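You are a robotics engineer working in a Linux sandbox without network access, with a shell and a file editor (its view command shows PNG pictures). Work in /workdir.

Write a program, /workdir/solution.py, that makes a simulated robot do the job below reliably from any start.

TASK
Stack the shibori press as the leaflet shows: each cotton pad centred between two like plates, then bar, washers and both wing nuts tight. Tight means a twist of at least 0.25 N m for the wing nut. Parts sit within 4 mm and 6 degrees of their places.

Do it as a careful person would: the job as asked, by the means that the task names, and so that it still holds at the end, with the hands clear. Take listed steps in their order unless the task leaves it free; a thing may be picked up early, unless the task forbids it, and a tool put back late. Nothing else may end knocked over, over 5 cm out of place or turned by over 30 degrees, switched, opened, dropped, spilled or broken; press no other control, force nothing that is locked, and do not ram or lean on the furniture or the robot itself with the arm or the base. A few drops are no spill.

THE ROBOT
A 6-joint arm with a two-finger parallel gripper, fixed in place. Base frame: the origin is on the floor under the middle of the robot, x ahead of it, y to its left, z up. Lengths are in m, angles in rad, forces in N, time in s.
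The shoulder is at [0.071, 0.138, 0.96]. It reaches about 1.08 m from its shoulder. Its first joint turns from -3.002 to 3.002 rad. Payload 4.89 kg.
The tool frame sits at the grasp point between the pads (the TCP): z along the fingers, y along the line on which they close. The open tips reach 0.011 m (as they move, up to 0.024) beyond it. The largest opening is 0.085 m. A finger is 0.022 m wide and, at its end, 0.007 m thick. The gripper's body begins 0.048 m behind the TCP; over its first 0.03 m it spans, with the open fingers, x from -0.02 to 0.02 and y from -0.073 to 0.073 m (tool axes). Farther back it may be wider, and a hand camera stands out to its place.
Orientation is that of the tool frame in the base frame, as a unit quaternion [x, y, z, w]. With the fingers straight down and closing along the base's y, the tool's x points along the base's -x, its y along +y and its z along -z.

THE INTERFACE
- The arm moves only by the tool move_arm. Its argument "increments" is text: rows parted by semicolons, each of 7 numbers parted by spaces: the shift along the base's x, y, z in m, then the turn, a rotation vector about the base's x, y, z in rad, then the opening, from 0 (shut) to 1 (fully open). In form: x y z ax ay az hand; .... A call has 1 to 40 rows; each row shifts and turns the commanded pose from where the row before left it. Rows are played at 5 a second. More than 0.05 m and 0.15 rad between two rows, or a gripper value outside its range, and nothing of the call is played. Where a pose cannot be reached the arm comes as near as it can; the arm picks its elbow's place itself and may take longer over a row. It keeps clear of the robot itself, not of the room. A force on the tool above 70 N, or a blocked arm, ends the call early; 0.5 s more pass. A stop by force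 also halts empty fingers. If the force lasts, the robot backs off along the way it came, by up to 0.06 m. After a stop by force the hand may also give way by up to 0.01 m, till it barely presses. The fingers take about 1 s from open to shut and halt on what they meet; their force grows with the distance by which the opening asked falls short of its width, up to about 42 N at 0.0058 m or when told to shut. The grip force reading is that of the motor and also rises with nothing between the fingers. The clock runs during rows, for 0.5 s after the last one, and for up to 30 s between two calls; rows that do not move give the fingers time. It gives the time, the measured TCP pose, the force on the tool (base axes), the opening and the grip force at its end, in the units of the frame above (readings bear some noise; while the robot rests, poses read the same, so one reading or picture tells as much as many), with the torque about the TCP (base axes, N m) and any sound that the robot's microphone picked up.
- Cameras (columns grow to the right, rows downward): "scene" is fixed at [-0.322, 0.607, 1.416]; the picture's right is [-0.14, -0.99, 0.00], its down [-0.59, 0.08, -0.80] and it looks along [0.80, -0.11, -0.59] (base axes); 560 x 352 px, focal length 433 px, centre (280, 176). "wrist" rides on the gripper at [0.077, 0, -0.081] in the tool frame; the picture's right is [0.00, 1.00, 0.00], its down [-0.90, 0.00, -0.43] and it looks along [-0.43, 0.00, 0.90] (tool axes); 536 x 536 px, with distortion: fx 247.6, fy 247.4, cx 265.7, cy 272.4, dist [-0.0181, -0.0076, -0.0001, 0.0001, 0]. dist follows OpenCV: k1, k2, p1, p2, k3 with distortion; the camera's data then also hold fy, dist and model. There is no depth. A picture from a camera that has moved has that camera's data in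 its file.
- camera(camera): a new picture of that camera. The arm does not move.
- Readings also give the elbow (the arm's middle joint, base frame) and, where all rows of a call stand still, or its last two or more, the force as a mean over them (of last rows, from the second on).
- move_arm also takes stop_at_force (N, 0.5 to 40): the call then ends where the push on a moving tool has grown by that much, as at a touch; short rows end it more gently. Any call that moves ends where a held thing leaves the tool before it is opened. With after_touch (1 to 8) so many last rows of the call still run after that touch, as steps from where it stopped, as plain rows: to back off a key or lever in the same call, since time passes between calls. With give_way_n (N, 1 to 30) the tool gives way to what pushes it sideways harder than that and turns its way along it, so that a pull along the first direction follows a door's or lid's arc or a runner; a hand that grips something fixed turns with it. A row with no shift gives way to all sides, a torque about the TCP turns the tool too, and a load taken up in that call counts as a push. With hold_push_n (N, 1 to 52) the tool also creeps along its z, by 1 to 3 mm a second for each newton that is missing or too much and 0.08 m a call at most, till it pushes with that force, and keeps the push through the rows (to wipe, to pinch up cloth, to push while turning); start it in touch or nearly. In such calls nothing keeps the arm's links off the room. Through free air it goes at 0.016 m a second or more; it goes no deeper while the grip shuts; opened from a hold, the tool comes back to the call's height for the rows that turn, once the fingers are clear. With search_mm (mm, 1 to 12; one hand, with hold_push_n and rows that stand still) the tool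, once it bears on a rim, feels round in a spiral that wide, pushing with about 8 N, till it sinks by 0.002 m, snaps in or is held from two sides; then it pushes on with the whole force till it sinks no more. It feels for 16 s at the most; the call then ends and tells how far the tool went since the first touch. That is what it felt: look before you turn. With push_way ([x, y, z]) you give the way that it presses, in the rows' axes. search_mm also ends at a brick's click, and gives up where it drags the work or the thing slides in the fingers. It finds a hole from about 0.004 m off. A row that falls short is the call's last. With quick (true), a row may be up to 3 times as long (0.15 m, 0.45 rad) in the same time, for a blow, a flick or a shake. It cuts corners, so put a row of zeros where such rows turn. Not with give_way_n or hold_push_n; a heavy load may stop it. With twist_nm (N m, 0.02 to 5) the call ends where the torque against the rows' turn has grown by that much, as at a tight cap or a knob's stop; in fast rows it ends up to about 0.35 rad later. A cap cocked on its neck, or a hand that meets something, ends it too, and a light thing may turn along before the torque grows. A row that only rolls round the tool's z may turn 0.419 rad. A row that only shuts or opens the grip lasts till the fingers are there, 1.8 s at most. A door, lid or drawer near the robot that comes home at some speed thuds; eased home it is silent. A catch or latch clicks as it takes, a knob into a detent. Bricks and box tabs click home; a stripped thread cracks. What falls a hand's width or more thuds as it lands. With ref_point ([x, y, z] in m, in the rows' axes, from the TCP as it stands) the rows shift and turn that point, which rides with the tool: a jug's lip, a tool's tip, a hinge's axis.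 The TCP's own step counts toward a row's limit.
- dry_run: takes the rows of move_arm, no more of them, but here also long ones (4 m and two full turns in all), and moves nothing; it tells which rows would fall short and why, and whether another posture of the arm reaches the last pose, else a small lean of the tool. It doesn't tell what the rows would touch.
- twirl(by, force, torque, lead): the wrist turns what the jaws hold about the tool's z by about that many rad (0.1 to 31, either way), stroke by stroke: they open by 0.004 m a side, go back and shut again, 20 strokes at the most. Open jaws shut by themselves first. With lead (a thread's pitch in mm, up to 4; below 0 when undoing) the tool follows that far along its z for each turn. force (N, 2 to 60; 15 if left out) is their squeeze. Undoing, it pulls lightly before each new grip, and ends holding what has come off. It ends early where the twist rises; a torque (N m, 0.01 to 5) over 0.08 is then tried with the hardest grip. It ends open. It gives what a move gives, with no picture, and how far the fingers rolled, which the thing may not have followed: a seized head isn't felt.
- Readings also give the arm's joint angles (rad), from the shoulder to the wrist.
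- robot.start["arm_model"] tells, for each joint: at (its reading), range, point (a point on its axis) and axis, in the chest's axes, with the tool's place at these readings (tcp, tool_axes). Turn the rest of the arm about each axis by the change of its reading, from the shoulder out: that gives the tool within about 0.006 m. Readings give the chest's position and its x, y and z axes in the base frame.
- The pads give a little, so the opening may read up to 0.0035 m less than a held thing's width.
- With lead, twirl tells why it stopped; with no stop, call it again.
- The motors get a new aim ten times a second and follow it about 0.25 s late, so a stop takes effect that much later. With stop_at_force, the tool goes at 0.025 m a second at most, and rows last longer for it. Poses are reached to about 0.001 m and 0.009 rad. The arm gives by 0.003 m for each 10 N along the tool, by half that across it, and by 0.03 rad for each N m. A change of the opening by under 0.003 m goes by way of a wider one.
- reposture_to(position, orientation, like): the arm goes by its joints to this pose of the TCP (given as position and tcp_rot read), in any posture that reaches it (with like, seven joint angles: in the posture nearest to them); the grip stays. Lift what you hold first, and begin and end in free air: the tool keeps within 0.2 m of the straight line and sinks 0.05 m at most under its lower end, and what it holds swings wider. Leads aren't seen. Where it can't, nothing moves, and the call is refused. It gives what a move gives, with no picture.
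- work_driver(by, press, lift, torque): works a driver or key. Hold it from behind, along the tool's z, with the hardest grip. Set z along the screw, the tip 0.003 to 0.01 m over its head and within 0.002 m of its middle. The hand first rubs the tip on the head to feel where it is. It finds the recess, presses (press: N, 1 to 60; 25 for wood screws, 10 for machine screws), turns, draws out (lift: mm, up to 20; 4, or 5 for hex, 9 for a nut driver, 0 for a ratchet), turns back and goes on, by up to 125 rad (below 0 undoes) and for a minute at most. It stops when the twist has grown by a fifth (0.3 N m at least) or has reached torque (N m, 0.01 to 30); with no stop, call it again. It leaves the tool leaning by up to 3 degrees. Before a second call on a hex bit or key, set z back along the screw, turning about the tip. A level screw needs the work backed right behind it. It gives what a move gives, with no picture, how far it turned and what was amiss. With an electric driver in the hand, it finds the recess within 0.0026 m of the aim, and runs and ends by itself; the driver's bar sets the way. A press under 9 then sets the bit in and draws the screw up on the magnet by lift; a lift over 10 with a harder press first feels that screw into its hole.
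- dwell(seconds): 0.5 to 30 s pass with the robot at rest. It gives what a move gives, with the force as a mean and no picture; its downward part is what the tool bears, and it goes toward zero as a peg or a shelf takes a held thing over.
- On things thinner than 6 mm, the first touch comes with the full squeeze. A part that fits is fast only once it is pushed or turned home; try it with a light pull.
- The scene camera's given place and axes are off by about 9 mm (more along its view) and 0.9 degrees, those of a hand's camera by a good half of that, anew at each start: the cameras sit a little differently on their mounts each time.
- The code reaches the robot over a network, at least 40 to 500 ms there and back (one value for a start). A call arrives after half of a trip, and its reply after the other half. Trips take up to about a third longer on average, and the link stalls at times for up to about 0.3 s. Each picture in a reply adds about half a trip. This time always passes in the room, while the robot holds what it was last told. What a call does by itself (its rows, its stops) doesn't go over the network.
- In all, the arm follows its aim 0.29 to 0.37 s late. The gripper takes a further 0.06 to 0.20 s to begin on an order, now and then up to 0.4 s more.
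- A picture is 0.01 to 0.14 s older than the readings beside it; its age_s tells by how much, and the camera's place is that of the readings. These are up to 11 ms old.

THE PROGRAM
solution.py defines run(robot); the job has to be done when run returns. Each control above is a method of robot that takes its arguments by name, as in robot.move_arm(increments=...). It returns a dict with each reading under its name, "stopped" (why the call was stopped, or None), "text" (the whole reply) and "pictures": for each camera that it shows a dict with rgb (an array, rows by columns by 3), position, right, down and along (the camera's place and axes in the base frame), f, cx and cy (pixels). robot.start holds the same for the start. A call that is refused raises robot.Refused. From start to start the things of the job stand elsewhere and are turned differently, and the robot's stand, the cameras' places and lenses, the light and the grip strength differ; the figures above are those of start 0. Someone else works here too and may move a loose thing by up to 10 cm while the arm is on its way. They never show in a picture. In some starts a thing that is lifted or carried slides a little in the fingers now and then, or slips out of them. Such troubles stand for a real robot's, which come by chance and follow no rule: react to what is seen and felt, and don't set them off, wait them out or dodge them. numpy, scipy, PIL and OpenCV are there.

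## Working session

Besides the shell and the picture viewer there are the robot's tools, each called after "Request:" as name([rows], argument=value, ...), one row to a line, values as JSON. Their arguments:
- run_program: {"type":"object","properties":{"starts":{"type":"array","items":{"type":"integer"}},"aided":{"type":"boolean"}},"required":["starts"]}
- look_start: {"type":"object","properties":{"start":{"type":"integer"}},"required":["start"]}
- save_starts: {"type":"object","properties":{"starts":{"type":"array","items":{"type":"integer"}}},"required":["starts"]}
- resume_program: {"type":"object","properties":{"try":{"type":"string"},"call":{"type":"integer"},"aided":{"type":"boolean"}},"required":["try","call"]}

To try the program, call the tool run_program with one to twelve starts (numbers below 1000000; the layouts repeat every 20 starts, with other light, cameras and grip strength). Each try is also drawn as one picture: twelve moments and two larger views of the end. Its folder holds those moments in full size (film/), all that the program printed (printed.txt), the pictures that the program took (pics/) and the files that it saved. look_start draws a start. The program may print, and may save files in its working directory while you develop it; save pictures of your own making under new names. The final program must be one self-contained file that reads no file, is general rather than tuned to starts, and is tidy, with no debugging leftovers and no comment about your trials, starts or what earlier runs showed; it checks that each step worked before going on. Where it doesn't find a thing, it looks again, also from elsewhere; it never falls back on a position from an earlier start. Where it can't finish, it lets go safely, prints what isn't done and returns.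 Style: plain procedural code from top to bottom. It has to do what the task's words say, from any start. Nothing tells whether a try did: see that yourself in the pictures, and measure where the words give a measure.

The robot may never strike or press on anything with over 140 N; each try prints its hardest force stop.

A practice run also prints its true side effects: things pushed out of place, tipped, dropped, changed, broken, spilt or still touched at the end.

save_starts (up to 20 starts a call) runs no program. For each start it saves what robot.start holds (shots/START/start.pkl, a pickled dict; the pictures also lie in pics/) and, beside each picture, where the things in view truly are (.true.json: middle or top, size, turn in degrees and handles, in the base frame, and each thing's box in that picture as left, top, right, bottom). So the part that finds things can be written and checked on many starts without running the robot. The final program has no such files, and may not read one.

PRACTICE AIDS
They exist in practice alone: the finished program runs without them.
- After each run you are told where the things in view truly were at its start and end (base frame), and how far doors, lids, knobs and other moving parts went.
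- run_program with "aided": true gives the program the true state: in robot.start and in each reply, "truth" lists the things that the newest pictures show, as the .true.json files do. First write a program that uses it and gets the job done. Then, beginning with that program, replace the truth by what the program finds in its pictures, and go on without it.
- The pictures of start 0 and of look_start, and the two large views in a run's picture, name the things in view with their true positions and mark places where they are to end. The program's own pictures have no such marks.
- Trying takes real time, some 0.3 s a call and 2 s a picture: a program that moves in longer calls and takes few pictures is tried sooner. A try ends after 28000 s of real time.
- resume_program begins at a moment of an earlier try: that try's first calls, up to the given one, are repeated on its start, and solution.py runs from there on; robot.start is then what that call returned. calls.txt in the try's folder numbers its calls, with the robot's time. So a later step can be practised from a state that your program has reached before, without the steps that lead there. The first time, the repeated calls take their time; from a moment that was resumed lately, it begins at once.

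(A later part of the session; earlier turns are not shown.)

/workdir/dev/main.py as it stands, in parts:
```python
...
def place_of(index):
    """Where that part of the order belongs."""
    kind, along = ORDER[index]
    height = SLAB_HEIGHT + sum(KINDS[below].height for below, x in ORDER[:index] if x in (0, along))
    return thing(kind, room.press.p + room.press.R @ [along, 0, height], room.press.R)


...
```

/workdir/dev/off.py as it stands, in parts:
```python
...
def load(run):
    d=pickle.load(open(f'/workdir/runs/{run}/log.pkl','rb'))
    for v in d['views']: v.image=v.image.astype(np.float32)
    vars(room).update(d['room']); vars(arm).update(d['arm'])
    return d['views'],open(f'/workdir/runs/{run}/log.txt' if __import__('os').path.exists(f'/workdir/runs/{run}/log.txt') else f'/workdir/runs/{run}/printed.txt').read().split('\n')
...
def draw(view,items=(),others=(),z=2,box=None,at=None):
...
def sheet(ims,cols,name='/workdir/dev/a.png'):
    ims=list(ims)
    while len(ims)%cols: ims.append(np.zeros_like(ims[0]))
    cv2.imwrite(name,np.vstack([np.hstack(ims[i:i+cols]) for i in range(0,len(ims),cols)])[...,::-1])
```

```bash
cd /workdir; cat runs/037_start77/printed.txt; ls runs/037_start77/film runs/037_start77/pics | head -120; sed -n 76,175p runs/037_start77/log.txt | cut -c1-220; cat dev/off.py
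```

```text
The press is stacked and both wing nuts are tight.
[]
end 1599.3 []
runs/037_start77/film:
00_0s.png
01_44s.png
02_131s.png
03_192s.png
04_275s.png
05_394s.png
06_546s.png
07_751s.png
08_1027s.png
09_1200s.png
10_1404s.png
11_1599s.png

runs/037_start77/pics:
000_scene.json
000_scene.png
000_wrist.json
000_wrist.png
001_scene.json
001_scene.png
003_wrist.json
003_wrist.png
006_wrist.json
006_wrist.png
008_wrist.json
008_wrist.png
011_wrist.json
011_wrist.png
014_wrist.json
014_wrist.png
016_wrist.json
016_wrist.png
019_wrist.json
019_wrist.png
021_wrist.json
021_wrist.png
024_wrist.json
024_wrist.png
028_wrist.json
028_wrist.png
032_wrist.json
032_wrist.png
035_wrist.json
035_wrist.png
040_wrist.json
040_wrist.png
056_wrist.json
056_wrist.png
074_wrist.json
074_wrist.png
078_wrist.json
078_wrist.png
096_wrist.json
096_wrist.png
106_wrist.json
106_wrist.png
110_wrist.json
110_wrist.png
123_wrist.json
123_wrist.png
135_wrist.json
135_wrist.png
139_wrist.json
139_wrist.png
152_wrist.json
152_wrist.png
167_wrist.json
167_wrist.png
171_wrist.json
171_wrist.png
183_wrist.json
183_wrist.png
192_wrist.json
192_wrist.png
196_wrist.json
196_wrist.png
210_wrist.json
210_wrist.png
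223_wrist.json
223_wrist.png
226_wrist.json
226_wrist.png
240_wrist.json
240_wrist.png
255_wrist.json
255_wrist.png
259_wrist.json
259_wrist.png
273_wrist.json
273_wrist.png
285_wrist.json
285_wrist.png
288_wrist.json
288_wrist.png
305_wrist.json
305_wrist.png
320_wrist.json
320_wrist.png
323_wrist.json
323_wrist.png
337_wrist.json
337_wrist.png
349_wrist.json
349_wrist.png
352_wrist.json
352_wrist.png
354_wrist.json
354_wrist.png
356_wrist.json
356_wrist.png
358_wrist.json
358_wrist.png
361_wrist.json
361_wrist.png
377_wrist.json
377_wrist.png
391_wrist.json
391_wrist.png
395_wrist.json
 354.4    pic 25
 354.4    conf pad(792.2 293.5 748.4 y45.1 t0.0 s0.72) True
 356.4    settle [-0.2 -0.2  0.2] [-0.1  0.2  0.1] p[792.4 293.7 786. ] F[0.4 0.3 0.5] M[0.01, 0.02, -0.01] gap70.3 
 358.5    settle [ 0.   0.5 -0.4] [ 0.6 -0.2  0.1] p[792.2 293.  770.6] F[ 0.2 -0.1 -0.1] M[0.01, 0.01, -0.03] gap70.3 
 367.8 pick pad(792.5 293.2 748.4 y45.3 t0.0 s0.67) p[792.  294.4 788.9] F[-0.3  0.   0.7] M[0.03, -0.01, 0.01] gap56.1  [-0.6  0.  22.3] rot[ 0.  0. -0.]
 373.7    pic 26
 373.7   held [-0.6  0.4 22.3] rot[ 0.1 -0.1  0.2] s0.68
 381.9    settle [ 0.  -0.1  0.1] [-0.  -0.  -0.3] p[505.4 490.9 834.7] F[ 0.3  0.  -1.3] M[0.0, -0.01, 0.0] gap56.1 
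 383.6    lower True p[505.4 491.1 830.8] F[-0.3 -0.1  1.3] M[-0.03, -0.01, -0.01] gap56.1 stopped in row 3: the force on the tool changed by as much a
 383.6 place 4 p[505.4 491.1 830.8] F[-0.3 -0.1  1.3] M[-0.03, -0.01, -0.01] gap56.1 stopped in row 3: the force on the tool changed by as much a z-goal 0.0
 390.4    pic 27
 390.4    conf pad(504.9 491.0 808.4 y-117.0 t0.0 s0.88) True
 390.4 inspect 4 pad(504.9 491.0 808.4 y-117.0 t0.0 s0.88) (array([ 0.7, -0.1,  0. ]), True)
 401.3    pic 28
 401.3    conf yellow(362.0 694.5 757.4 y-45.0 t0.0 s0.87) True
 404.4    settle [0.7 0.1 0.1] [ 0.1 -0.  -0.1] p[361.3 694.4 789.1] F[-0.3 -0.5 -0.8] M[-0.03, -0.02, 0.01] gap70.4 
 407.3    settle [ 0.4 -0.3 -0.5] [-0.2 -0.2  0.2] p[361.6 694.8 778.7] F[-0.4 -0.3 -0.2] M[-0.01, 0.02, -0.02] gap70.4 
 416.6 pick yellow(362.4 694.6 757.4 y-45.0 t0.0 s0.83) p[361.3 694.5 798.8] F[ 0.8 -0.8 -0.3] M[0.01, -0.01, 0.0] gap55.9  [ 0.6 -0.  21.6] rot[  -0.   -0. -180.]
 422.3    pic 29
 422.3   held [ 0.8  0.2 21.6] rot[  -0.    -0.4 -179.8] s0.90
 429.7    settle [-0.2 -0.1 -0. ] [ 0.  -0.   0.1] p[506.2 492.1 923. ] F[1.  0.1 0. ] M[0.0, -0.01, 0.01] gap55.9 
 432.5    lower False p[505.3 493.3 913.3] F[ 1.  -0.5 -0.3] M[0.01, 0.0, 0.02] gap55.9 
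 432.5   entered p[505.3 493.3 913.3] F[ 1.  -0.5 -0.3] M[0.01, 0.0, 0.02] gap55.9 
 438.4    lower True p[505.7 493.5 843.9] F[-0.2 -0.2  1.3] M[0.01, 0.0, -0.01] gap55.9 stopped in row 25: the force on the tool changed by as much 
 438.4 place 5 p[505.7 493.5 843.9] F[-0.2 -0.2  1.3] M[0.01, 0.0, -0.01] gap55.9 stopped in row 25: the force on the tool changed by as much  z-goal -0.1
 445.4    pic 30
 445.4    conf yellow(505.0 492.9 822.4 y-117.2 t0.0 s1.01) True
 445.4 inspect 5 yellow(505.0 492.9 822.4 y-117.2 t0.0 s1.01) (array([-1.1, -0.9, -0. ]), True)
 458.0    pic 31
 458.0    conf green(599.4 309.5 757.4 y-45.1 t0.0 s0.78) True
 461.3    settle [-0.2 -0.2 -0. ] [-0.   0.3 -0. ] p[599.6 309.7 790. ] F[-0.4 -0.3  0.7] M[0.04, -0.02, 0.02] gap66.3 
 464.2    settle [-0.8 -0.  -0.6] [ 0.  -0.3  0.1] p[600.2 309.5 779.6] F[-0.3 -0.8  0.4] M[-0.03, -0.02, 0.0] gap66.3 
 473.5 pick green(599.2 309.3 757.4 y-45.0 t0.0 s0.77) p[599.8 308.4 797.7] F[-0.4  0.  -1. ] M[-0.02, 0.0, 0.02] gap51.9  [ 0.4 -0.  22.1] rot[ 0.  0. -0.]
 480.0    pic 32
 480.0   held [-0.   0.4 22.1] rot[-0.1  0.3  0. ] s1.00
 490.1    settle [-0.6  0.2  0. ] [-0.  -0.   0.4] p[506.2 491.  923.5] F[ 0.5 -0.3 -0.5] M[0.01, 0.05, 0.02] gap51.9 
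 492.6    lower False p[506.  491.2 913.9] F[-0.6  0.1 -0.6] M[0.0, 0.0, 0.01] gap51.9 
 492.6   entered p[506.  491.2 913.9] F[-0.6  0.1 -0.6] M[0.0, 0.0, 0.01] gap51.9 
 498.1    lower True p[506.7 491.7 852.2] F[ 0.6 -1.1  0.2] M[-0.02, 0.02, 0.01] gap51.9 stopped in row 22: the force on the tool changed by as much 
 498.1 place 6 p[506.7 491.7 852.2] F[ 0.6 -1.1  0.2] M[-0.02, 0.02, 0.01] gap51.9 stopped in row 22: the force on the tool changed by as much  z-goal -0.3
 505.1    pic 33
 505.1    conf green(506.4 491.8 830.4 y62.7 t0.0 s0.90) True
 505.1 inspect 6 green(506.4 491.8 830.4 y62.7 t0.0 s0.90) (array([-0.7,  0.8, -0. ]), True)
 516.8    pic 34
 516.8    conf pad(625.4 126.7 748.4 y45.1 t0.0 s0.71) True
 519.9    settle [-0.4  0.2  0.1] [ 0.2 -0.2 -0.1] p[625.8 126.5 786.1] F[-0.8 -0.5  1.4] M[0.03, 0.01, 0.02] gap70.0 
 524.4    settle [-0.5  0.5  0.7] [-0.1  0.1 -0.1] p[625.9 126.2 769.5] F[-0.4 -0.6  0.1] M[0.0, 0.0, 0.0] gap70.0 
 533.9 pick pad(625.2 126.1 748.4 y45.0 t0.0 s0.68) p[625.1 125.7 790.5] F[ 0.8 -0.7 -0.2] M[0.0, 0.02, 0.0] gap56.1  [ 0.1  0.  21.3] rot[ 0.  0. -0.]
 539.8    pic 35
 539.8   held [-0.5  0.1 21.3] rot[-0.1  0.1 -0.1] s0.72
 549.3    settle [-0.4 -0.3 -0.1] [-0.  -0.   0.2] p[505.6 491.3 863.8] F[ 0.1 -1.4 -0.3] M[-0.02, -0.04, -0.02] gap56.1 
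 550.8    lower True p[505.3 491.2 859.1] F[0.1 0.5 0.2] M[-0.02, -0.02, 0.0] gap56.1 stopped in row 3: the force on the tool changed by as much a
 550.8 place 7 p[505.3 491.2 859.1] F[0.1 0.5 0.2] M[-0.02, -0.02, 0.0] gap56.1 stopped in row 3: the force on the tool changed by as much a z-goal -0.6
 557.8    pic 36
 557.8    conf pad(504.7 490.9 838.4 y-117.0 t0.0 s0.82) True
 557.8 inspect 7 pad(504.7 490.9 838.4 y-117.0 t0.0 s0.82) (array([ 0.8, -0.3, -0. ]), True)
 569.2    pic 37
 569.2    conf green(213.7 546.3 757.4 y-45.1 t0.0 s0.81) True
 575.9    settle [-0.2  0.3  0.4] [-0.  -0.4 -0.1] p[213.9 546.  789.6] F[ 0.1 -0.6  0.6] M[0.0, 0.04, 0.0] gap66.1 
 578.8    settle [-0.2 -0.   0.2] [-0.1  0.1 -0.1] p[213.9 546.3 778.8] F[-0.6  0.1  0.7] M[0.03, -0.03, 0.01] gap66.1 
 588.3 pick green(213.9 546.2 757.4 y-45.0 t0.0 s0.78) p[213.4 546.1 797.7] F[0.3 1.  0. ] M[0.01, 0.0, -0.01] gap52.1  [ 0.1 -0.  21.7] rot[  0.   0. 180.]
 594.0    pic 38
 594.0   held [-0.5  0.2 21.7] rot[   0.1   -0.2 -179.9] s0.93
 604.2    settle [ 0.6  0.  -0.2] [-0.3 -0.  -0.1] p[504.7 490.9 923.3] F[-0.5 -0.4  1. ] M[0.0, -0.01, 0.04] gap52.1 
 606.9    lower False p[505.  490.4 914.4] F[-0.2 -0.1 -0.5] M[0.0, -0.01, -0.03] gap52.1 
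 606.9   entered p[505.  490.4 914.4] F[-0.2 -0.1 -0.5] M[0.0, -0.01, -0.03] gap52.1 
 610.9    lower True p[505.8 490.4 873.5] F[-0.9  0.   0.6] M[-0.06, 0.02, 0.01] gap52.1 stopped in row 15: the force on the tool changed by as much 
 610.9 place 8 p[505.8 490.4 873.5] F[-0.9  0.   0.6] M[-0.06, 0.02, 0.01] gap52.1 stopped in row 15: the force on the tool changed by as much  z-goal -0.6
 617.7    pic 39
 617.7    conf green(505.5 490.8 852.4 y63.1 t0.0 s0.94) True
 617.7 inspect 8 green(505.5 490.8 852.4 y63.1 t0.0 s0.94) (array([ 0.6,  0.5, -0. ]), True)
 629.8    pic 40
 629.8    conf bar(376.5 397.5 748.4 y-45.0 t0.0 s0.66) True
 632.8    settle [-0.4  0.2 -0.3] [-0.  -0.1  0. ] p[376.9 397.3 789.6] F[ 1.3  0.  -0.3] M[-0.02, -0.01, 0.01] gap50.3 
 636.0    settle [-0.1  0.4 -0.1] [-0.  -0.1  0. ] p[376.6 397.1 773.4] F[-0.2 -0.1 -0.8] M[0.01, 0.04, 0.02] gap50.3 
 645.6 pick bar(376.4 397.6 748.4 y-45.1 t0.0 s0.76) p[375.7 397.4 793.2] F[ 0.1  0.6 -2. ] M[0.0, 0.0, -0.01] gap36.1  [ 0.5  0.  25.2] rot[0. 0. 0.]
 652.1    pic 41
 652.1   held [ 0.8  0.3 24.1] rot[-0.6  0.5 -0.1] s0.93
 659.6    settle [ 0.1  0.2 -0.1] [-0.3 -0.3  0.2] p[506.  491.6 925.6] F[-0.1  0.5 -0.1] M[0.02, 0.0, -0.01] gap36.1 
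 662.4    lower False p[506.8 491.1 916.5] F[-0.6  0.4  0.1] M[0.0, 0.01, -0.04] gap36.1 
 662.4   entered p[506.8 491.1 916.5] F[-0.6  0.4  0.1] M[0.0, 0.01, -0.04] gap36.1 
 665.7    lower True p[506.7 491.  885.1] F[-0.2  0.6  2. ] M[-0.03, -0.04, 0.0] gap36.1 stopped in row 12: the force on the tool changed by as much 
 665.7 place 9 p[506.7 491.  885.1] F[-0.2  0.6  2. ] M[-0.03, -0.04, 0.0] gap36.1 stopped in row 12: the force on the tool changed by as much  z-goal 0.6
 671.9    pic 42
 671.9    conf bar(505.9 490.9 860.4 y-117.2 t0.0 s0.95) True
 671.9 inspect 9 bar(505.9 490.9 860.4 y-117.2 t0.0 s0.95) (array([0.3, 0.8, 0. ]), True)
 674.4    pic 43
 677.8    pic 44
 681.3    pic 45
 684.8    pic 46
 684.8   pad_in_place 1 True
 684.8   PADS [ 0.1 -0.3] -0.5 s0.50 [-0.   0.2] 0.1 s0.64 [ 0.3 -0. ] -0.0 s0.61
 684.8   pad_in_place 4 True
 684.8   pad_in_place 7 True
 684.8 check_pads True 10
 699.2    pic 47
 699.2    conf washer(157.3 695.2 757.4 y-36.3 t0.0 s0.66) True
 705.4    settle [ 0.1 -0.5  0.1] [ 0.   0.  -0.1] p[157.2 695.7 788.1] F[-0.6 -0.5 -0.6] M[-0.01, -0.01, 0.02] gap38.4 
 708.1    settle [-0.   0.3  0.1] [ 0.   0.  -0.1] p[157.3 694.9 780.6] F[ 0.1 -0.1 -0.3] M[0.0, 0.01, -0.02] gap38.4 
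 718.4 pick washer(157.1 694.8 757.4 y-36.2 t0.0 s0.68) p[158.  695.9 800.2] F[-0.6  1.3  0.1] M[0.0, -0.01, 0.0] gap21.9  [-0.3  0.  23.3] rot[0. 0. 0.]
import sys,pickle,re,numpy as np,cv2
sys.path.insert(0,'/workdir/dev')
import main as M
from main import *
np.set_printoptions(suppress=True,linewidth=220,precision=1)
def load(run):
    d=pickle.load(open(f'/workdir/runs/{run}/log.pkl','rb'))
    for v in d['views']: v.image=v.image.astype(np.float32)
    vars(room).update(d['room']); vars(arm).update(d['arm'])
    return d['views'],open(f'/workdir/runs/{run}/log.txt' if __import__('os').path.exists(f'/workdir/runs/{run}/log.txt') else f'/workdir/runs/{run}/printed.txt').read().split('\n')
def T(it):
    if it is None: return 'None'
    return '%s(%.1f %.1f %.1f y%.1f t%.1f s%.2f)' % (it.kind, *(it.p * 1e3), np.degrees(yaw_of(it.R)), np.degrees(tilt_of(it.R)), it.support)
def draw(view,items=(),others=(),z=2,box=None,at=None):
    im=cv2.resize(np.clip(view.image,0,255).astype(np.uint8),None,fx=z,fy=z,interpolation=cv2.INTER_CUBIC)
    allu=[]
    for it in items:
        P,Tn=visible_edges(view,it,others)
        if len(P)==0: continue
        G,o,w=edge_offsets(view,P,Tn,2)
        for u,oo,ww in zip(pixels(view,P),o,w):
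            u=(u+0.5)*z-0.5; allu.append(u)
            cv2.circle(im,(int(u[0]*16),int(u[1]*16)),14,(0,255,255) if ww>0.3 and abs(oo)<0.7 else (255,0,255),-1,cv2.LINE_AA,4)
    if at is not None: allu=[(pixels(view,np.array(at))+0.5)*z]
    if box and allu:
        c=(np.min(allu,0)+np.max(allu,0))/2
        im=cv2.getRectSubPix(im,box,tuple(float(x) for x in np.round(c)+0.5))
    elif box: im=np.zeros((box[1],box[0],3),np.uint8)
    return im[::-1,::-1]
def sheet(ims,cols,name='/workdir/dev/a.png'):
    ims=list(ims)
    while len(ims)%cols: ims.append(np.zeros_like(ims[0]))
    cv2.imwrite(name,np.vstack([np.hstack(ims[i:i+cols]) for i in range(0,len(ims),cols)])[...,::-1])
```

View /workdir/runs/037_start77/film.png

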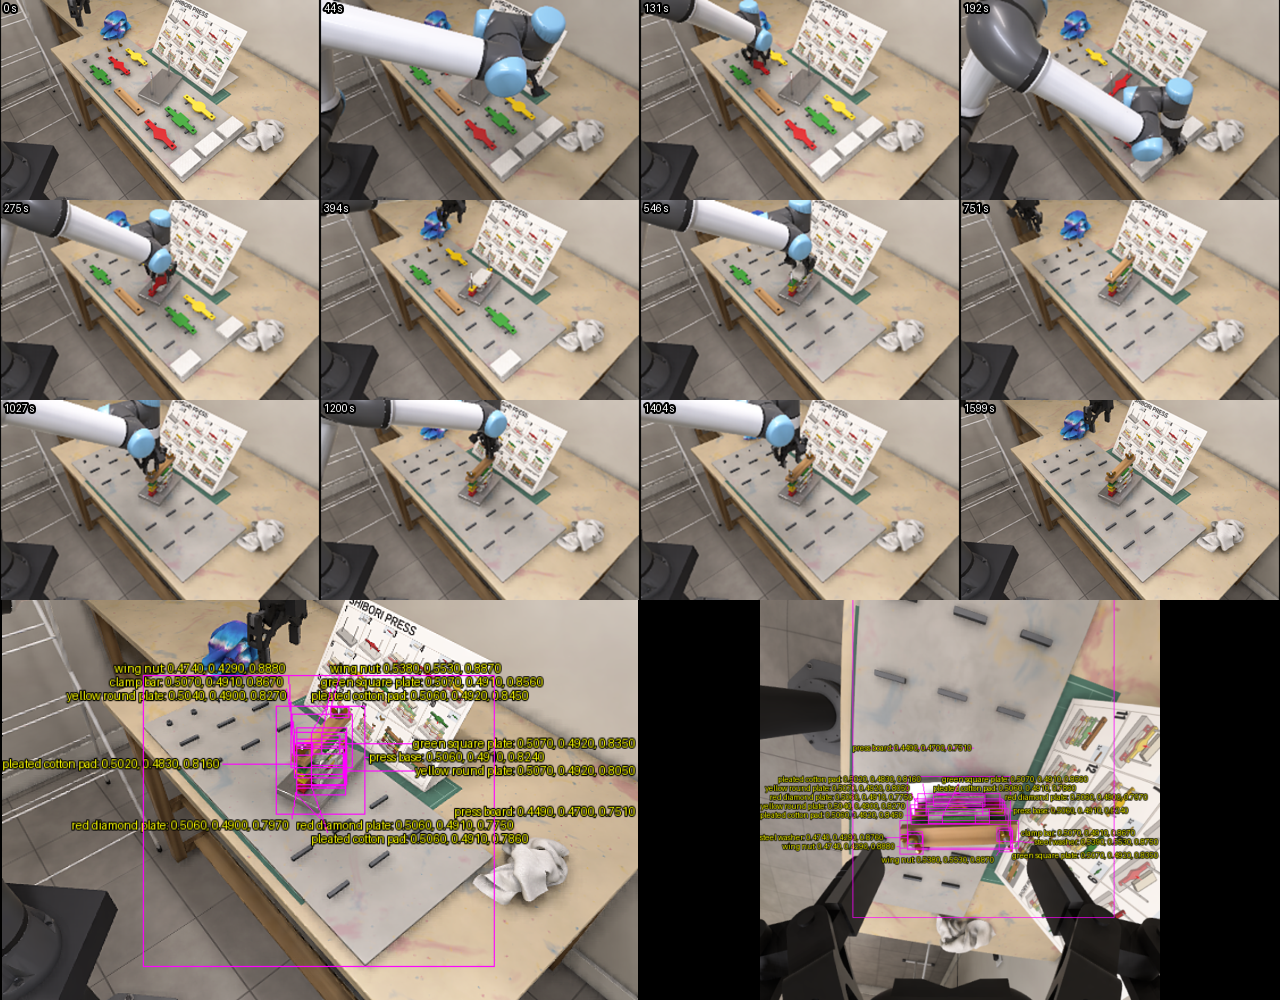

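```bash
cd /workdir/dev; cat > p77.py <<'E'
from off import *
views,lines=load('037_start77')
print(len(views))
ims=[]
for k in [43,44,45,46]+list(range(len(views)-4,len(views))):
    ims.append(draw(views[k],[],z=4,box=(480,400),at=place_of(4).p))
sheet(ims,4)
E
python3 p77.py; sed -n 175,545p ../runs/037_start77/log.txt | grep -v -E "roll|regrip|settle" | cut -c1-200
```

```text
72
 718.4 pick washer(157.1 694.8 757.4 y-36.2 t0.0 s0.68) p[158.  695.9 800.2] F[-0.6  1.3  0.1] M[0.0, -0.01, 0.0] gap21.9  [-0.3  0.  23.3] rot[0. 0. 0.]
 724.3    pic 48
 724.3   held [-1.2  0.4 23.3] rot[-0.3  0.   0. ] s0.66
 736.2    lower False p[537.1 553.2 915.7] F[ 0.1 -1.  -0.1] M[0.01, 0.03, -0.02] gap21.9 
 736.2   entered p[537.1 553.2 915.7] F[ 0.1 -1.  -0.1] M[0.01, 0.03, -0.02] gap21.9 
 738.7    lower False p[537.4 553.7 896.7] F[0.8 0.2 3.4] M[-0.02, -0.01, 0.01] gap21.9 
 738.7 place 10 p[537.4 553.7 896.7] F[0.8 0.2 3.4] M[-0.02, -0.01, 0.01] gap21.9  z-goal -1.0
 745.5    pic 49
 745.5    conf washer(536.3 553.6 874.4 y-119.5 t0.0 s0.66) True
 745.5 inspect 10 washer(536.3 553.6 874.4 y-119.5 t0.0 s0.66) (array([ 0.6, -0.5, -0. ]), True)
 757.8    pic 50
 757.8    conf washer(107.6 645.5 757.4 y-57.6 t0.0 s0.39) False
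 757.8    conf washer(107.6 645.5 757.4 y-53.3 t0.0 s0.39) False
 760.9    pic 51
 764.8    pic 52
 764.8    conf washer(107.7 645.3 757.4 y-48.6 t0.0 s0.69) True
 790.7 pick washer(107.5 645.3 757.4 y-48.7 t0.0 s0.66) p[107.5 644.9 801.7] F[-0.1  0.2 -0.2] M[0.01, 0.02, -0.02] gap23.1  [ 0.6  0.  23.9] rot[0. 0. 0.]
 796.6    pic 53
 796.6   held [-0.3  0.4 23.9] rot[-0.2 -0.1 -0. ] s0.63
 808.3    lower True p[473.9 428.8 921.6] F[0.3 0.3 0.7] M[0.01, 0.0, 0.0] gap23.1 stopped in row 8: the force on the tool changed by as much a
 813.0   entered p[473.8 429.  896. ] F[-0.1  0.   3.1] M[0.06, 0.0, -0.01] gap23.1 stopped in row 5: it sank and bears again, or is held from t
 813.0 place 11 p[473.8 429.  896. ] F[-0.1  0.   3.1] M[0.06, 0.0, -0.01] gap23.1 stopped in row 5: it sank and bears again, or is held from t z-goal -2.3
 820.0    pic 54
 820.0    conf washer(473.7 430.2 874.4 y-45.0 t0.0 s0.62) True
 820.0 inspect 11 washer(473.7 430.2 874.4 y-45.0 t0.0 s0.62) (array([-1. , -0.3, -0. ]), True)
 831.2    pic 55
 831.2    conf nut(210.6 748.2 748.4 y-45.0 t0.0 s0.69) True
 846.8 pick nut(210.4 747.8 748.4 y-44.8 t0.0 s0.60) p[210.7 748.2 801.9] F[-0.3  0.3 -0.2] M[-0.08, -0.03, 0.0] gap38.5  [ 0.   0.  33.9] rot[  0.   0. -90.]
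 852.3    pic 56
 852.3   held [-0.8  0.2 33.9] rot[  0.2   0.1 -89.5] s0.83
 863.4    lower False p[537.4 553.7 926.7] F[-1.1  1.   0.3] M[0.0, 0.05, 0.0] gap38.5 
 863.4   entered p[537.4 553.7 926.7] F[-1.1  1.   0.3] M[0.0, 0.05, 0.0] gap38.5 
 864.9    lower True p[537.1 554.2 918.2] F[ 0.8 -0.2  0. ] M[0.01, 0.07, 0.01] gap38.5 stopped in row 4: the force on the tool changed by as much a
 864.9 place 12 p[537.1 554.2 918.2] F[ 0.8 -0.2  0. ] M[0.01, 0.07, 0.01] gap38.5 stopped in row 4: the force on the tool changed by as much a z-goal 6.9
 974.3 run_down nut(537.1 553.9 877.4 y-176.9 t0.2 s0.00) p[537.7 554.4 906.7] F[-2.8 -0.8  0.7] M[0.04, 0.02, 0.06] gap38.7 
 981.5    pic 57
 981.5    conf nut(537.3 554.1 877.4 y-180.0 t0.0 s0.78) True
 981.5 inspect 12 nut(537.3 554.1 877.4 y-180.0 t0.0 s0.78) (array([-0.3,  0.1, -0. ]), True)
 992.7    pic 58
 992.7    conf nut(260.1 797.7 748.4 y-45.0 t0.0 s0.72) True
1008.5 pick nut(259.9 797.5 748.4 y-45.4 t0.0 s0.58) p[259.8 798.7 802.4] F[ 0.4 -0.3  0. ] M[-0.01, -0.02, 0.0] gap38.6  [ 0.3 -0.  33.8] rot[  0.   0. -90.]
1014.0    pic 59
1014.0   held [-0.9  0.1 33.8] rot[  0.1  -0.  -89.7] s0.83
1025.4    lower False p[473.  428.9 926.8] F[1.1 2.3 0.6] M[0.06, -0.05, -0.03] gap38.6 
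1025.4   entered p[473.  428.9 926.8] F[1.1 2.3 0.6] M[0.06, -0.05, -0.03] gap38.6 
1027.0    lower True p[473.5 429.2 917.9] F[3.7 3.  0.8] M[0.09, -0.05, -0.01] gap38.6 stopped in row 4: the force on the tool changed by as much a
1027.0 place 13 p[473.5 429.2 917.9] F[3.7 3.  0.8] M[0.09, -0.05, -0.01] gap38.6 stopped in row 4: the force on the tool changed by as much a z-goal 6.7
1139.7 run_down nut(473.6 429.1 877.4 y177.7 t0.1 s0.00) p[473.8 427.8 904.2] F[-0.9  0.6  0. ] M[-0.02, 0.01, 0.04] gap38.4 
1146.9    pic 60
1146.9    conf nut(473.2 429.0 877.4 y-2.7 t0.0 s0.80) True
1146.9 inspect 13 nut(473.2 429.0 877.4 y-2.7 t0.0 s0.80) (array([ 0.2, -0.3, -0. ]), True)
1149.5    pic 61
1149.5    conf nut(537.5 553.7 877.4 y-179.9 t0.0 s0.79) True
1149.5 inspect 14 nut(537.5 553.7 877.4 y-179.9 t0.0 s0.79) (array([ 0.4,  0.3, -0. ]), True)
1163.2 grip_nut True p[537.1 553.4 905.6] F[ 0.1 -2.9  0.6] M[-0.08, 0.05, -0.05] gap16.2 
1163.2 run_down nut(537.1 553.9 877.4 y-179.9 t0.0 s0.78) p[537.1 553.4 905.6] F[ 0.1 -2.9  0.6] M[-0.08, 0.05, -0.05] gap16.2 
1211.4    twist 0.010 wrist -0.57
1231.7    twist 0.030 wrist 1.77
1237.3    twist 0.040 wrist 1.53
1243.8    twist 0.010 wrist 1.21
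1248.4    twist -0.020 wrist 1.05
1252.1    twist 0.050 wrist 0.97
1255.9    twist -0.050 wrist 0.89
1259.6    twist 0.010 wrist 0.81
1263.3    twist -0.040 wrist 0.73
1271.8    twist -0.040 wrist 0.25
1275.5    twist -0.050 wrist 0.17
1283.0    twist 0.010 wrist -0.23
1290.5    twist 0.080 wrist -0.55
1290.5 tighten True nut(537.1 553.9 876.2 y-170.8 t0.0 s0.78) p[537.2 553.2 903.7] F[1.3 4.4 0.5] M[0.03, -0.04, 0.08] gap14.8 
1299.7    pic 62
1299.7    conf nut(473.5 429.4 877.4 y-12.0 t0.0 s0.77) True
1299.7 inspect 14 nut(473.5 429.4 877.4 y-12.0 t0.0 s0.77) (array([-0.4,  0.1, -0. ]), True)
1311.1 grip_nut True p[473.6 428.7 905. ] F[-0.5 -1.5  0.1] M[-0.06, 0.08, 0.03] gap15.9 
1311.1 run_down nut(473.6 429.1 877.4 y-12.0 t0.0 s0.80) p[473.6 428.7 905. ] F[-0.5 -1.5  0.1] M[-0.06, 0.08, 0.03] gap15.9 
1314.8    twist -0.070 wrist -0.87
1339.2    twist 0.080 wrist 1.24
1339.2 tighten True nut(473.6 429.1 877.2 y-76.0 t0.0 s0.80) p[473.5 429.8 904.9] F[ 0.   0.  -0.3] M[0.03, 0.0, 0.08] gap14.8 
1346.8    pic 63
1346.8    conf nut(537.4 553.6 876.2 y-166.7 t0.0 s0.73) True
1346.8 inspect 14 nut(537.4 553.6 876.2 y-166.7 t0.0 s0.73) (array([ 0.1,  0.4, -0. ]), True)
1360.0 grip_nut True p[537.4 553.5 903.8] F[-1.  -2.7  4.3] M[-0.02, 0.01, -0.02] gap15.8 
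1360.0 run_down nut(537.1 553.9 876.2 y-166.7 t0.0 s0.78) p[537.4 553.5 903.8] F[-1.  -2.7  4.3] M[-0.02, 0.01, -0.02] gap15.8 
1369.4    twist 0.080 wrist -1.00
1373.1    twist 0.120 wrist -1.08
1376.8    twist 0.040 wrist -1.16
1380.5    twist 0.110 wrist -1.24
1391.4    twist 0.170 wrist 1.82
1391.4 tighten True nut(537.1 553.9 876.1 y145.0 t0.0 s0.78) p[537.1 553.8 903.6] F[ 1.1 -0.6 -0.5] M[-0.11, 0.1, 0.17] gap15.0 
1400.3    pic 64
1400.3    conf nut(473.9 429.1 877.2 y125.1 t0.0 s0.75) True
1400.3 inspect 14 nut(473.9 429.1 877.2 y125.1 t0.0 s0.75) (array([-0.2,  0.3, -0. ]), True)
1410.9 grip_nut True p[473.6 429.2 905. ] F[ 1.  -0.1  1.9] M[0.01, 0.07, -0.04] gap16.0 
1410.9 run_down nut(473.6 429.1 877.2 y125.1 t0.0 s0.80) p[473.6 429.2 905. ] F[ 1.  -0.1  1.9] M[0.01, 0.07, -0.04] gap16.0 
1425.0    twist -0.030 wrist 0.65
1428.7    twist 0.050 wrist 0.58
1432.4    twist 0.200 wrist 0.50
1432.4 tighten True nut(473.6 429.1 877.0 y62.9 t0.0 s0.80) p[473.9 428.9 904.6] F[ 0.9 -1.5 -0.6] M[0.08, 0.0, 0.2] gap14.6 
1440.0    pic 65
1440.0    conf nut(537.5 553.9 876.1 y-8.2 t0.0 s0.80) True
1440.0 inspect 14 nut(537.5 553.9 876.1 y-8.2 t0.0 s0.80) (array([-0.2,  0.3, -0. ]), True)
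1451.7 grip_nut True p[537.1 553.5 903.5] F[ 0.3 -3.7 -0.3] M[-0.1, -0.03, 0.02] gap15.9 
1451.7 run_down nut(537.1 553.9 876.1 y-8.2 t0.0 s0.78) p[537.1 553.5 903.5] F[ 0.3 -3.7 -0.3] M[-0.1, -0.03, 0.02] gap15.9 
1469.2    twist 0.480 wrist 1.69
1474.8    twist 0.310 wrist 1.53
1478.5    twist 0.660 wrist 1.46
1478.5 tighten True nut(537.1 553.9 875.9 y-56.0 t0.0 s0.78) p[537.8 553.2 903.9] F[-2.   0.7  3. ] M[-0.19, -0.03, 0.66] gap15.9 
1487.5    pic 66
1487.5    conf nut(473.8 429.3 877.0 y-39.5 t0.0 s0.81) True
1487.5 inspect 14 nut(473.8 429.3 877.0 y-39.5 t0.0 s0.81) (array([-0.2,  0.1, -0. ]), True)
1498.8 grip_nut True p[473.4 429.  905.2] F[ 0.4 -0.3  0.4] M[-0.07, 0.01, 0.08] gap15.8 
1498.8 run_down nut(473.6 429.1 877.0 y-39.5 t0.0 s0.80) p[473.4 429.  905.2] F[ 0.4 -0.3  0.4] M[-0.07, 0.01, 0.08] gap15.8 
1533.8    twist 0.310 wrist -0.76
1537.8    twist 0.710 wrist -0.82
1537.8 tighten True nut(473.6 429.1 876.5 y167.0 t0.0 s0.80) p[473.8 428.8 905.2] F[ 2.1  0.6 -0.4] M[-0.05, 0.04, 0.71] gap15.7 
1545.8    pic 67
1545.8    conf nut(538.1 553.5 875.9 y11.9 t0.0 s0.68) True
1545.8 inspect 14 nut(538.1 553.5 875.9 y11.9 t0.0 s0.68) (array([-0.1,  1.1, -0. ]), True)
1558.1 grip_nut True p[537.1 552.7 903.3] F[-1.9 -3.7  1.8] M[-0.06, -0.04, -0.02] gap16.1 
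1558.1 run_down nut(537.1 553.9 875.9 y11.9 t0.0 s0.78) p[537.1 552.7 903.3] F[-1.9 -3.7  1.8] M[-0.06, -0.04, -0.02] gap16.1 
1566.6    twist 0.310 wrist -0.93
1570.3    twist 0.400 wrist -1.01
1574.3    twist 0.500 wrist -1.09
1578.0    twist 0.560 wrist -1.17
1578.0 tighten True nut(537.1 553.9 875.8 y-25.7 t0.0 s0.78) p[537.9 553.4 903.5] F[ 0.5 -3.7  0.4] M[-0.08, -0.08, 0.56] gap15.2 
1587.1    pic 68
1590.6    pic 69
1594.0    pic 70
1597.5    pic 71
1597.5   PADS END [0.3 0.3] -0.8 s0.53 [0.3 0.4] -2.1 s0.42 [-0.3  0.6] -0.3 s0.58
```

View /workdir/dev/a.png

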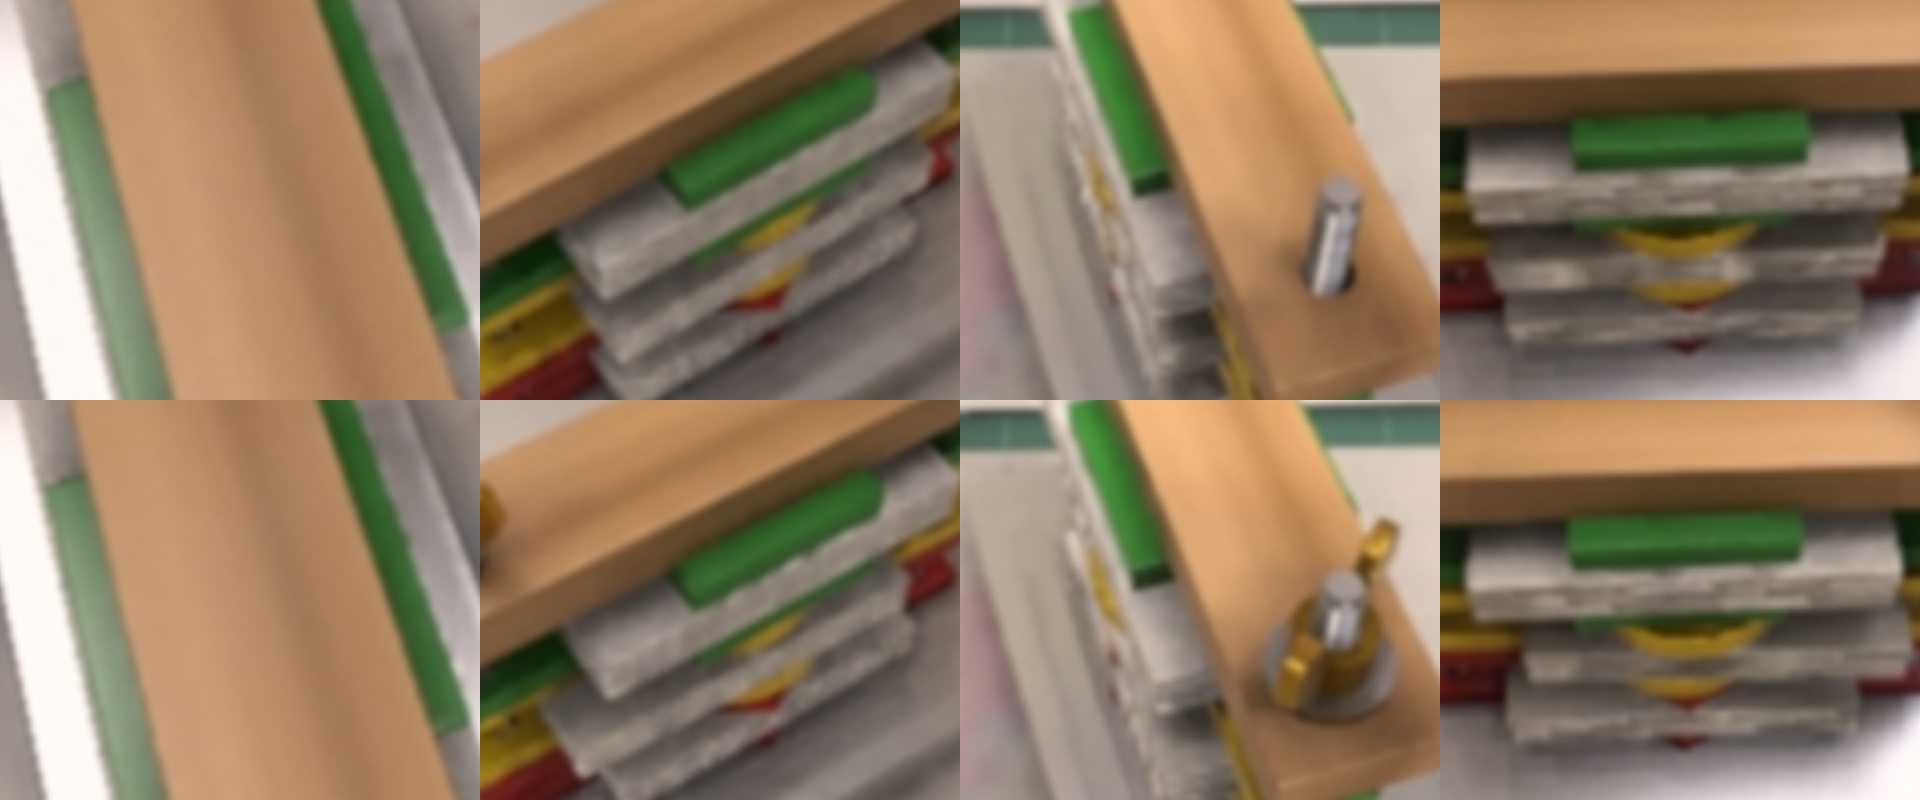

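```bash
cd /workdir/dev; cat > p77.py <<'E'
from off import *
views,lines=load('037_start77')
ims=[]
for k in [48,49,53,54,56,57,59,60,61,62,63,64,65,66,67]:
    im=draw(views[k],[],z=2,box=(380,380),at=place_of(4).p).copy()
    cv2.putText(im,str(k),(5,25),0,0.8,(255,0,0),2)
    ims.append(im)
sheet(ims,5)
E
python3 p77.py; ls ../runs/037_start77/film; grep -n -E "^(39[0-9]|4[0-9][0-9])" ../runs/037_start77/calls.txt | cut -c1-100 | head -70
```

```text
00_0s.png
01_44s.png
02_131s.png
03_192s.png
04_275s.png
05_394s.png
06_546s.png
07_751s.png
08_1027s.png
09_1200s.png
10_1404s.png
11_1599s.png
390:390 831.2 s camera
391:391 833.3 s move_arm
392:392 834.5 s move_arm
393:393 836.4 s move_arm
394:394 838.0 s move_arm
395:395 839.5 s move_arm
396:396 841.7 s move_arm
397:397 843.5 s move_arm
398:398 845.0 s move_arm
399:399 846.8 s move_arm
400:400 850.9 s move_arm
401:401 852.3 s move_arm
402:402 852.3 s camera
403:403 854.3 s move_arm
404:404 856.3 s move_arm
405:405 857.4 s move_arm
406:406 858.6 s move_arm
407:407 859.7 s move_arm
408:408 860.9 s move_arm
409:409 863.4 s move_arm
410:410 864.9 s move_arm
411:411 868.0 s move_arm
412:412 869.7 s move_arm
413:413 872.9 s move_arm
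414:414 874.8 s move_arm
415:415 877.8 s move_arm
416:416 879.5 s move_arm
417:417 882.7 s move_arm
418:418 884.6 s move_arm
419:419 887.6 s move_arm
420:420 889.8 s move_arm
421:421 892.9 s move_arm
422:422 895.0 s move_arm
423:423 897.9 s move_arm
424:424 899.7 s move_arm
425:425 902.8 s move_arm
426:426 904.6 s move_arm
427:427 907.5 s move_arm
428:428 909.7 s move_arm
429:429 912.8 s move_arm
430:430 914.6 s move_arm
431:431 917.5 s move_arm
432:432 919.5 s move_arm
433:433 922.6 s move_arm
434:434 924.4 s move_arm
435:435 927.3 s move_arm
436:436 928.9 s move_arm
437:437 932.0 s move_arm
438:438 933.8 s move_arm
439:439 936.7 s move_arm
440:440 938.4 s move_arm
441:441 941.6 s move_arm
442:442 943.5 s move_arm
443:443 946.5 s move_arm
444:444 948.5 s move_arm
445:445 951.6 s move_arm
446:446 953.6 s move_arm
447:447 956.5 s move_arm
448:448 958.3 s move_arm
449:449 961.4 s move_arm
450:450 963.4 s move_arm
451:451 966.3 s move_arm
452:452 967.9 s move_arm
453:453 971.0 s move_arm
454:454 973.0 s move_arm
455:455 974.3 s move_arm
456:456 976.1 s move_arm
457:457 977.6 s move_arm
458:458 978.8 s move_arm
459:459 981.5 s move_arm
```

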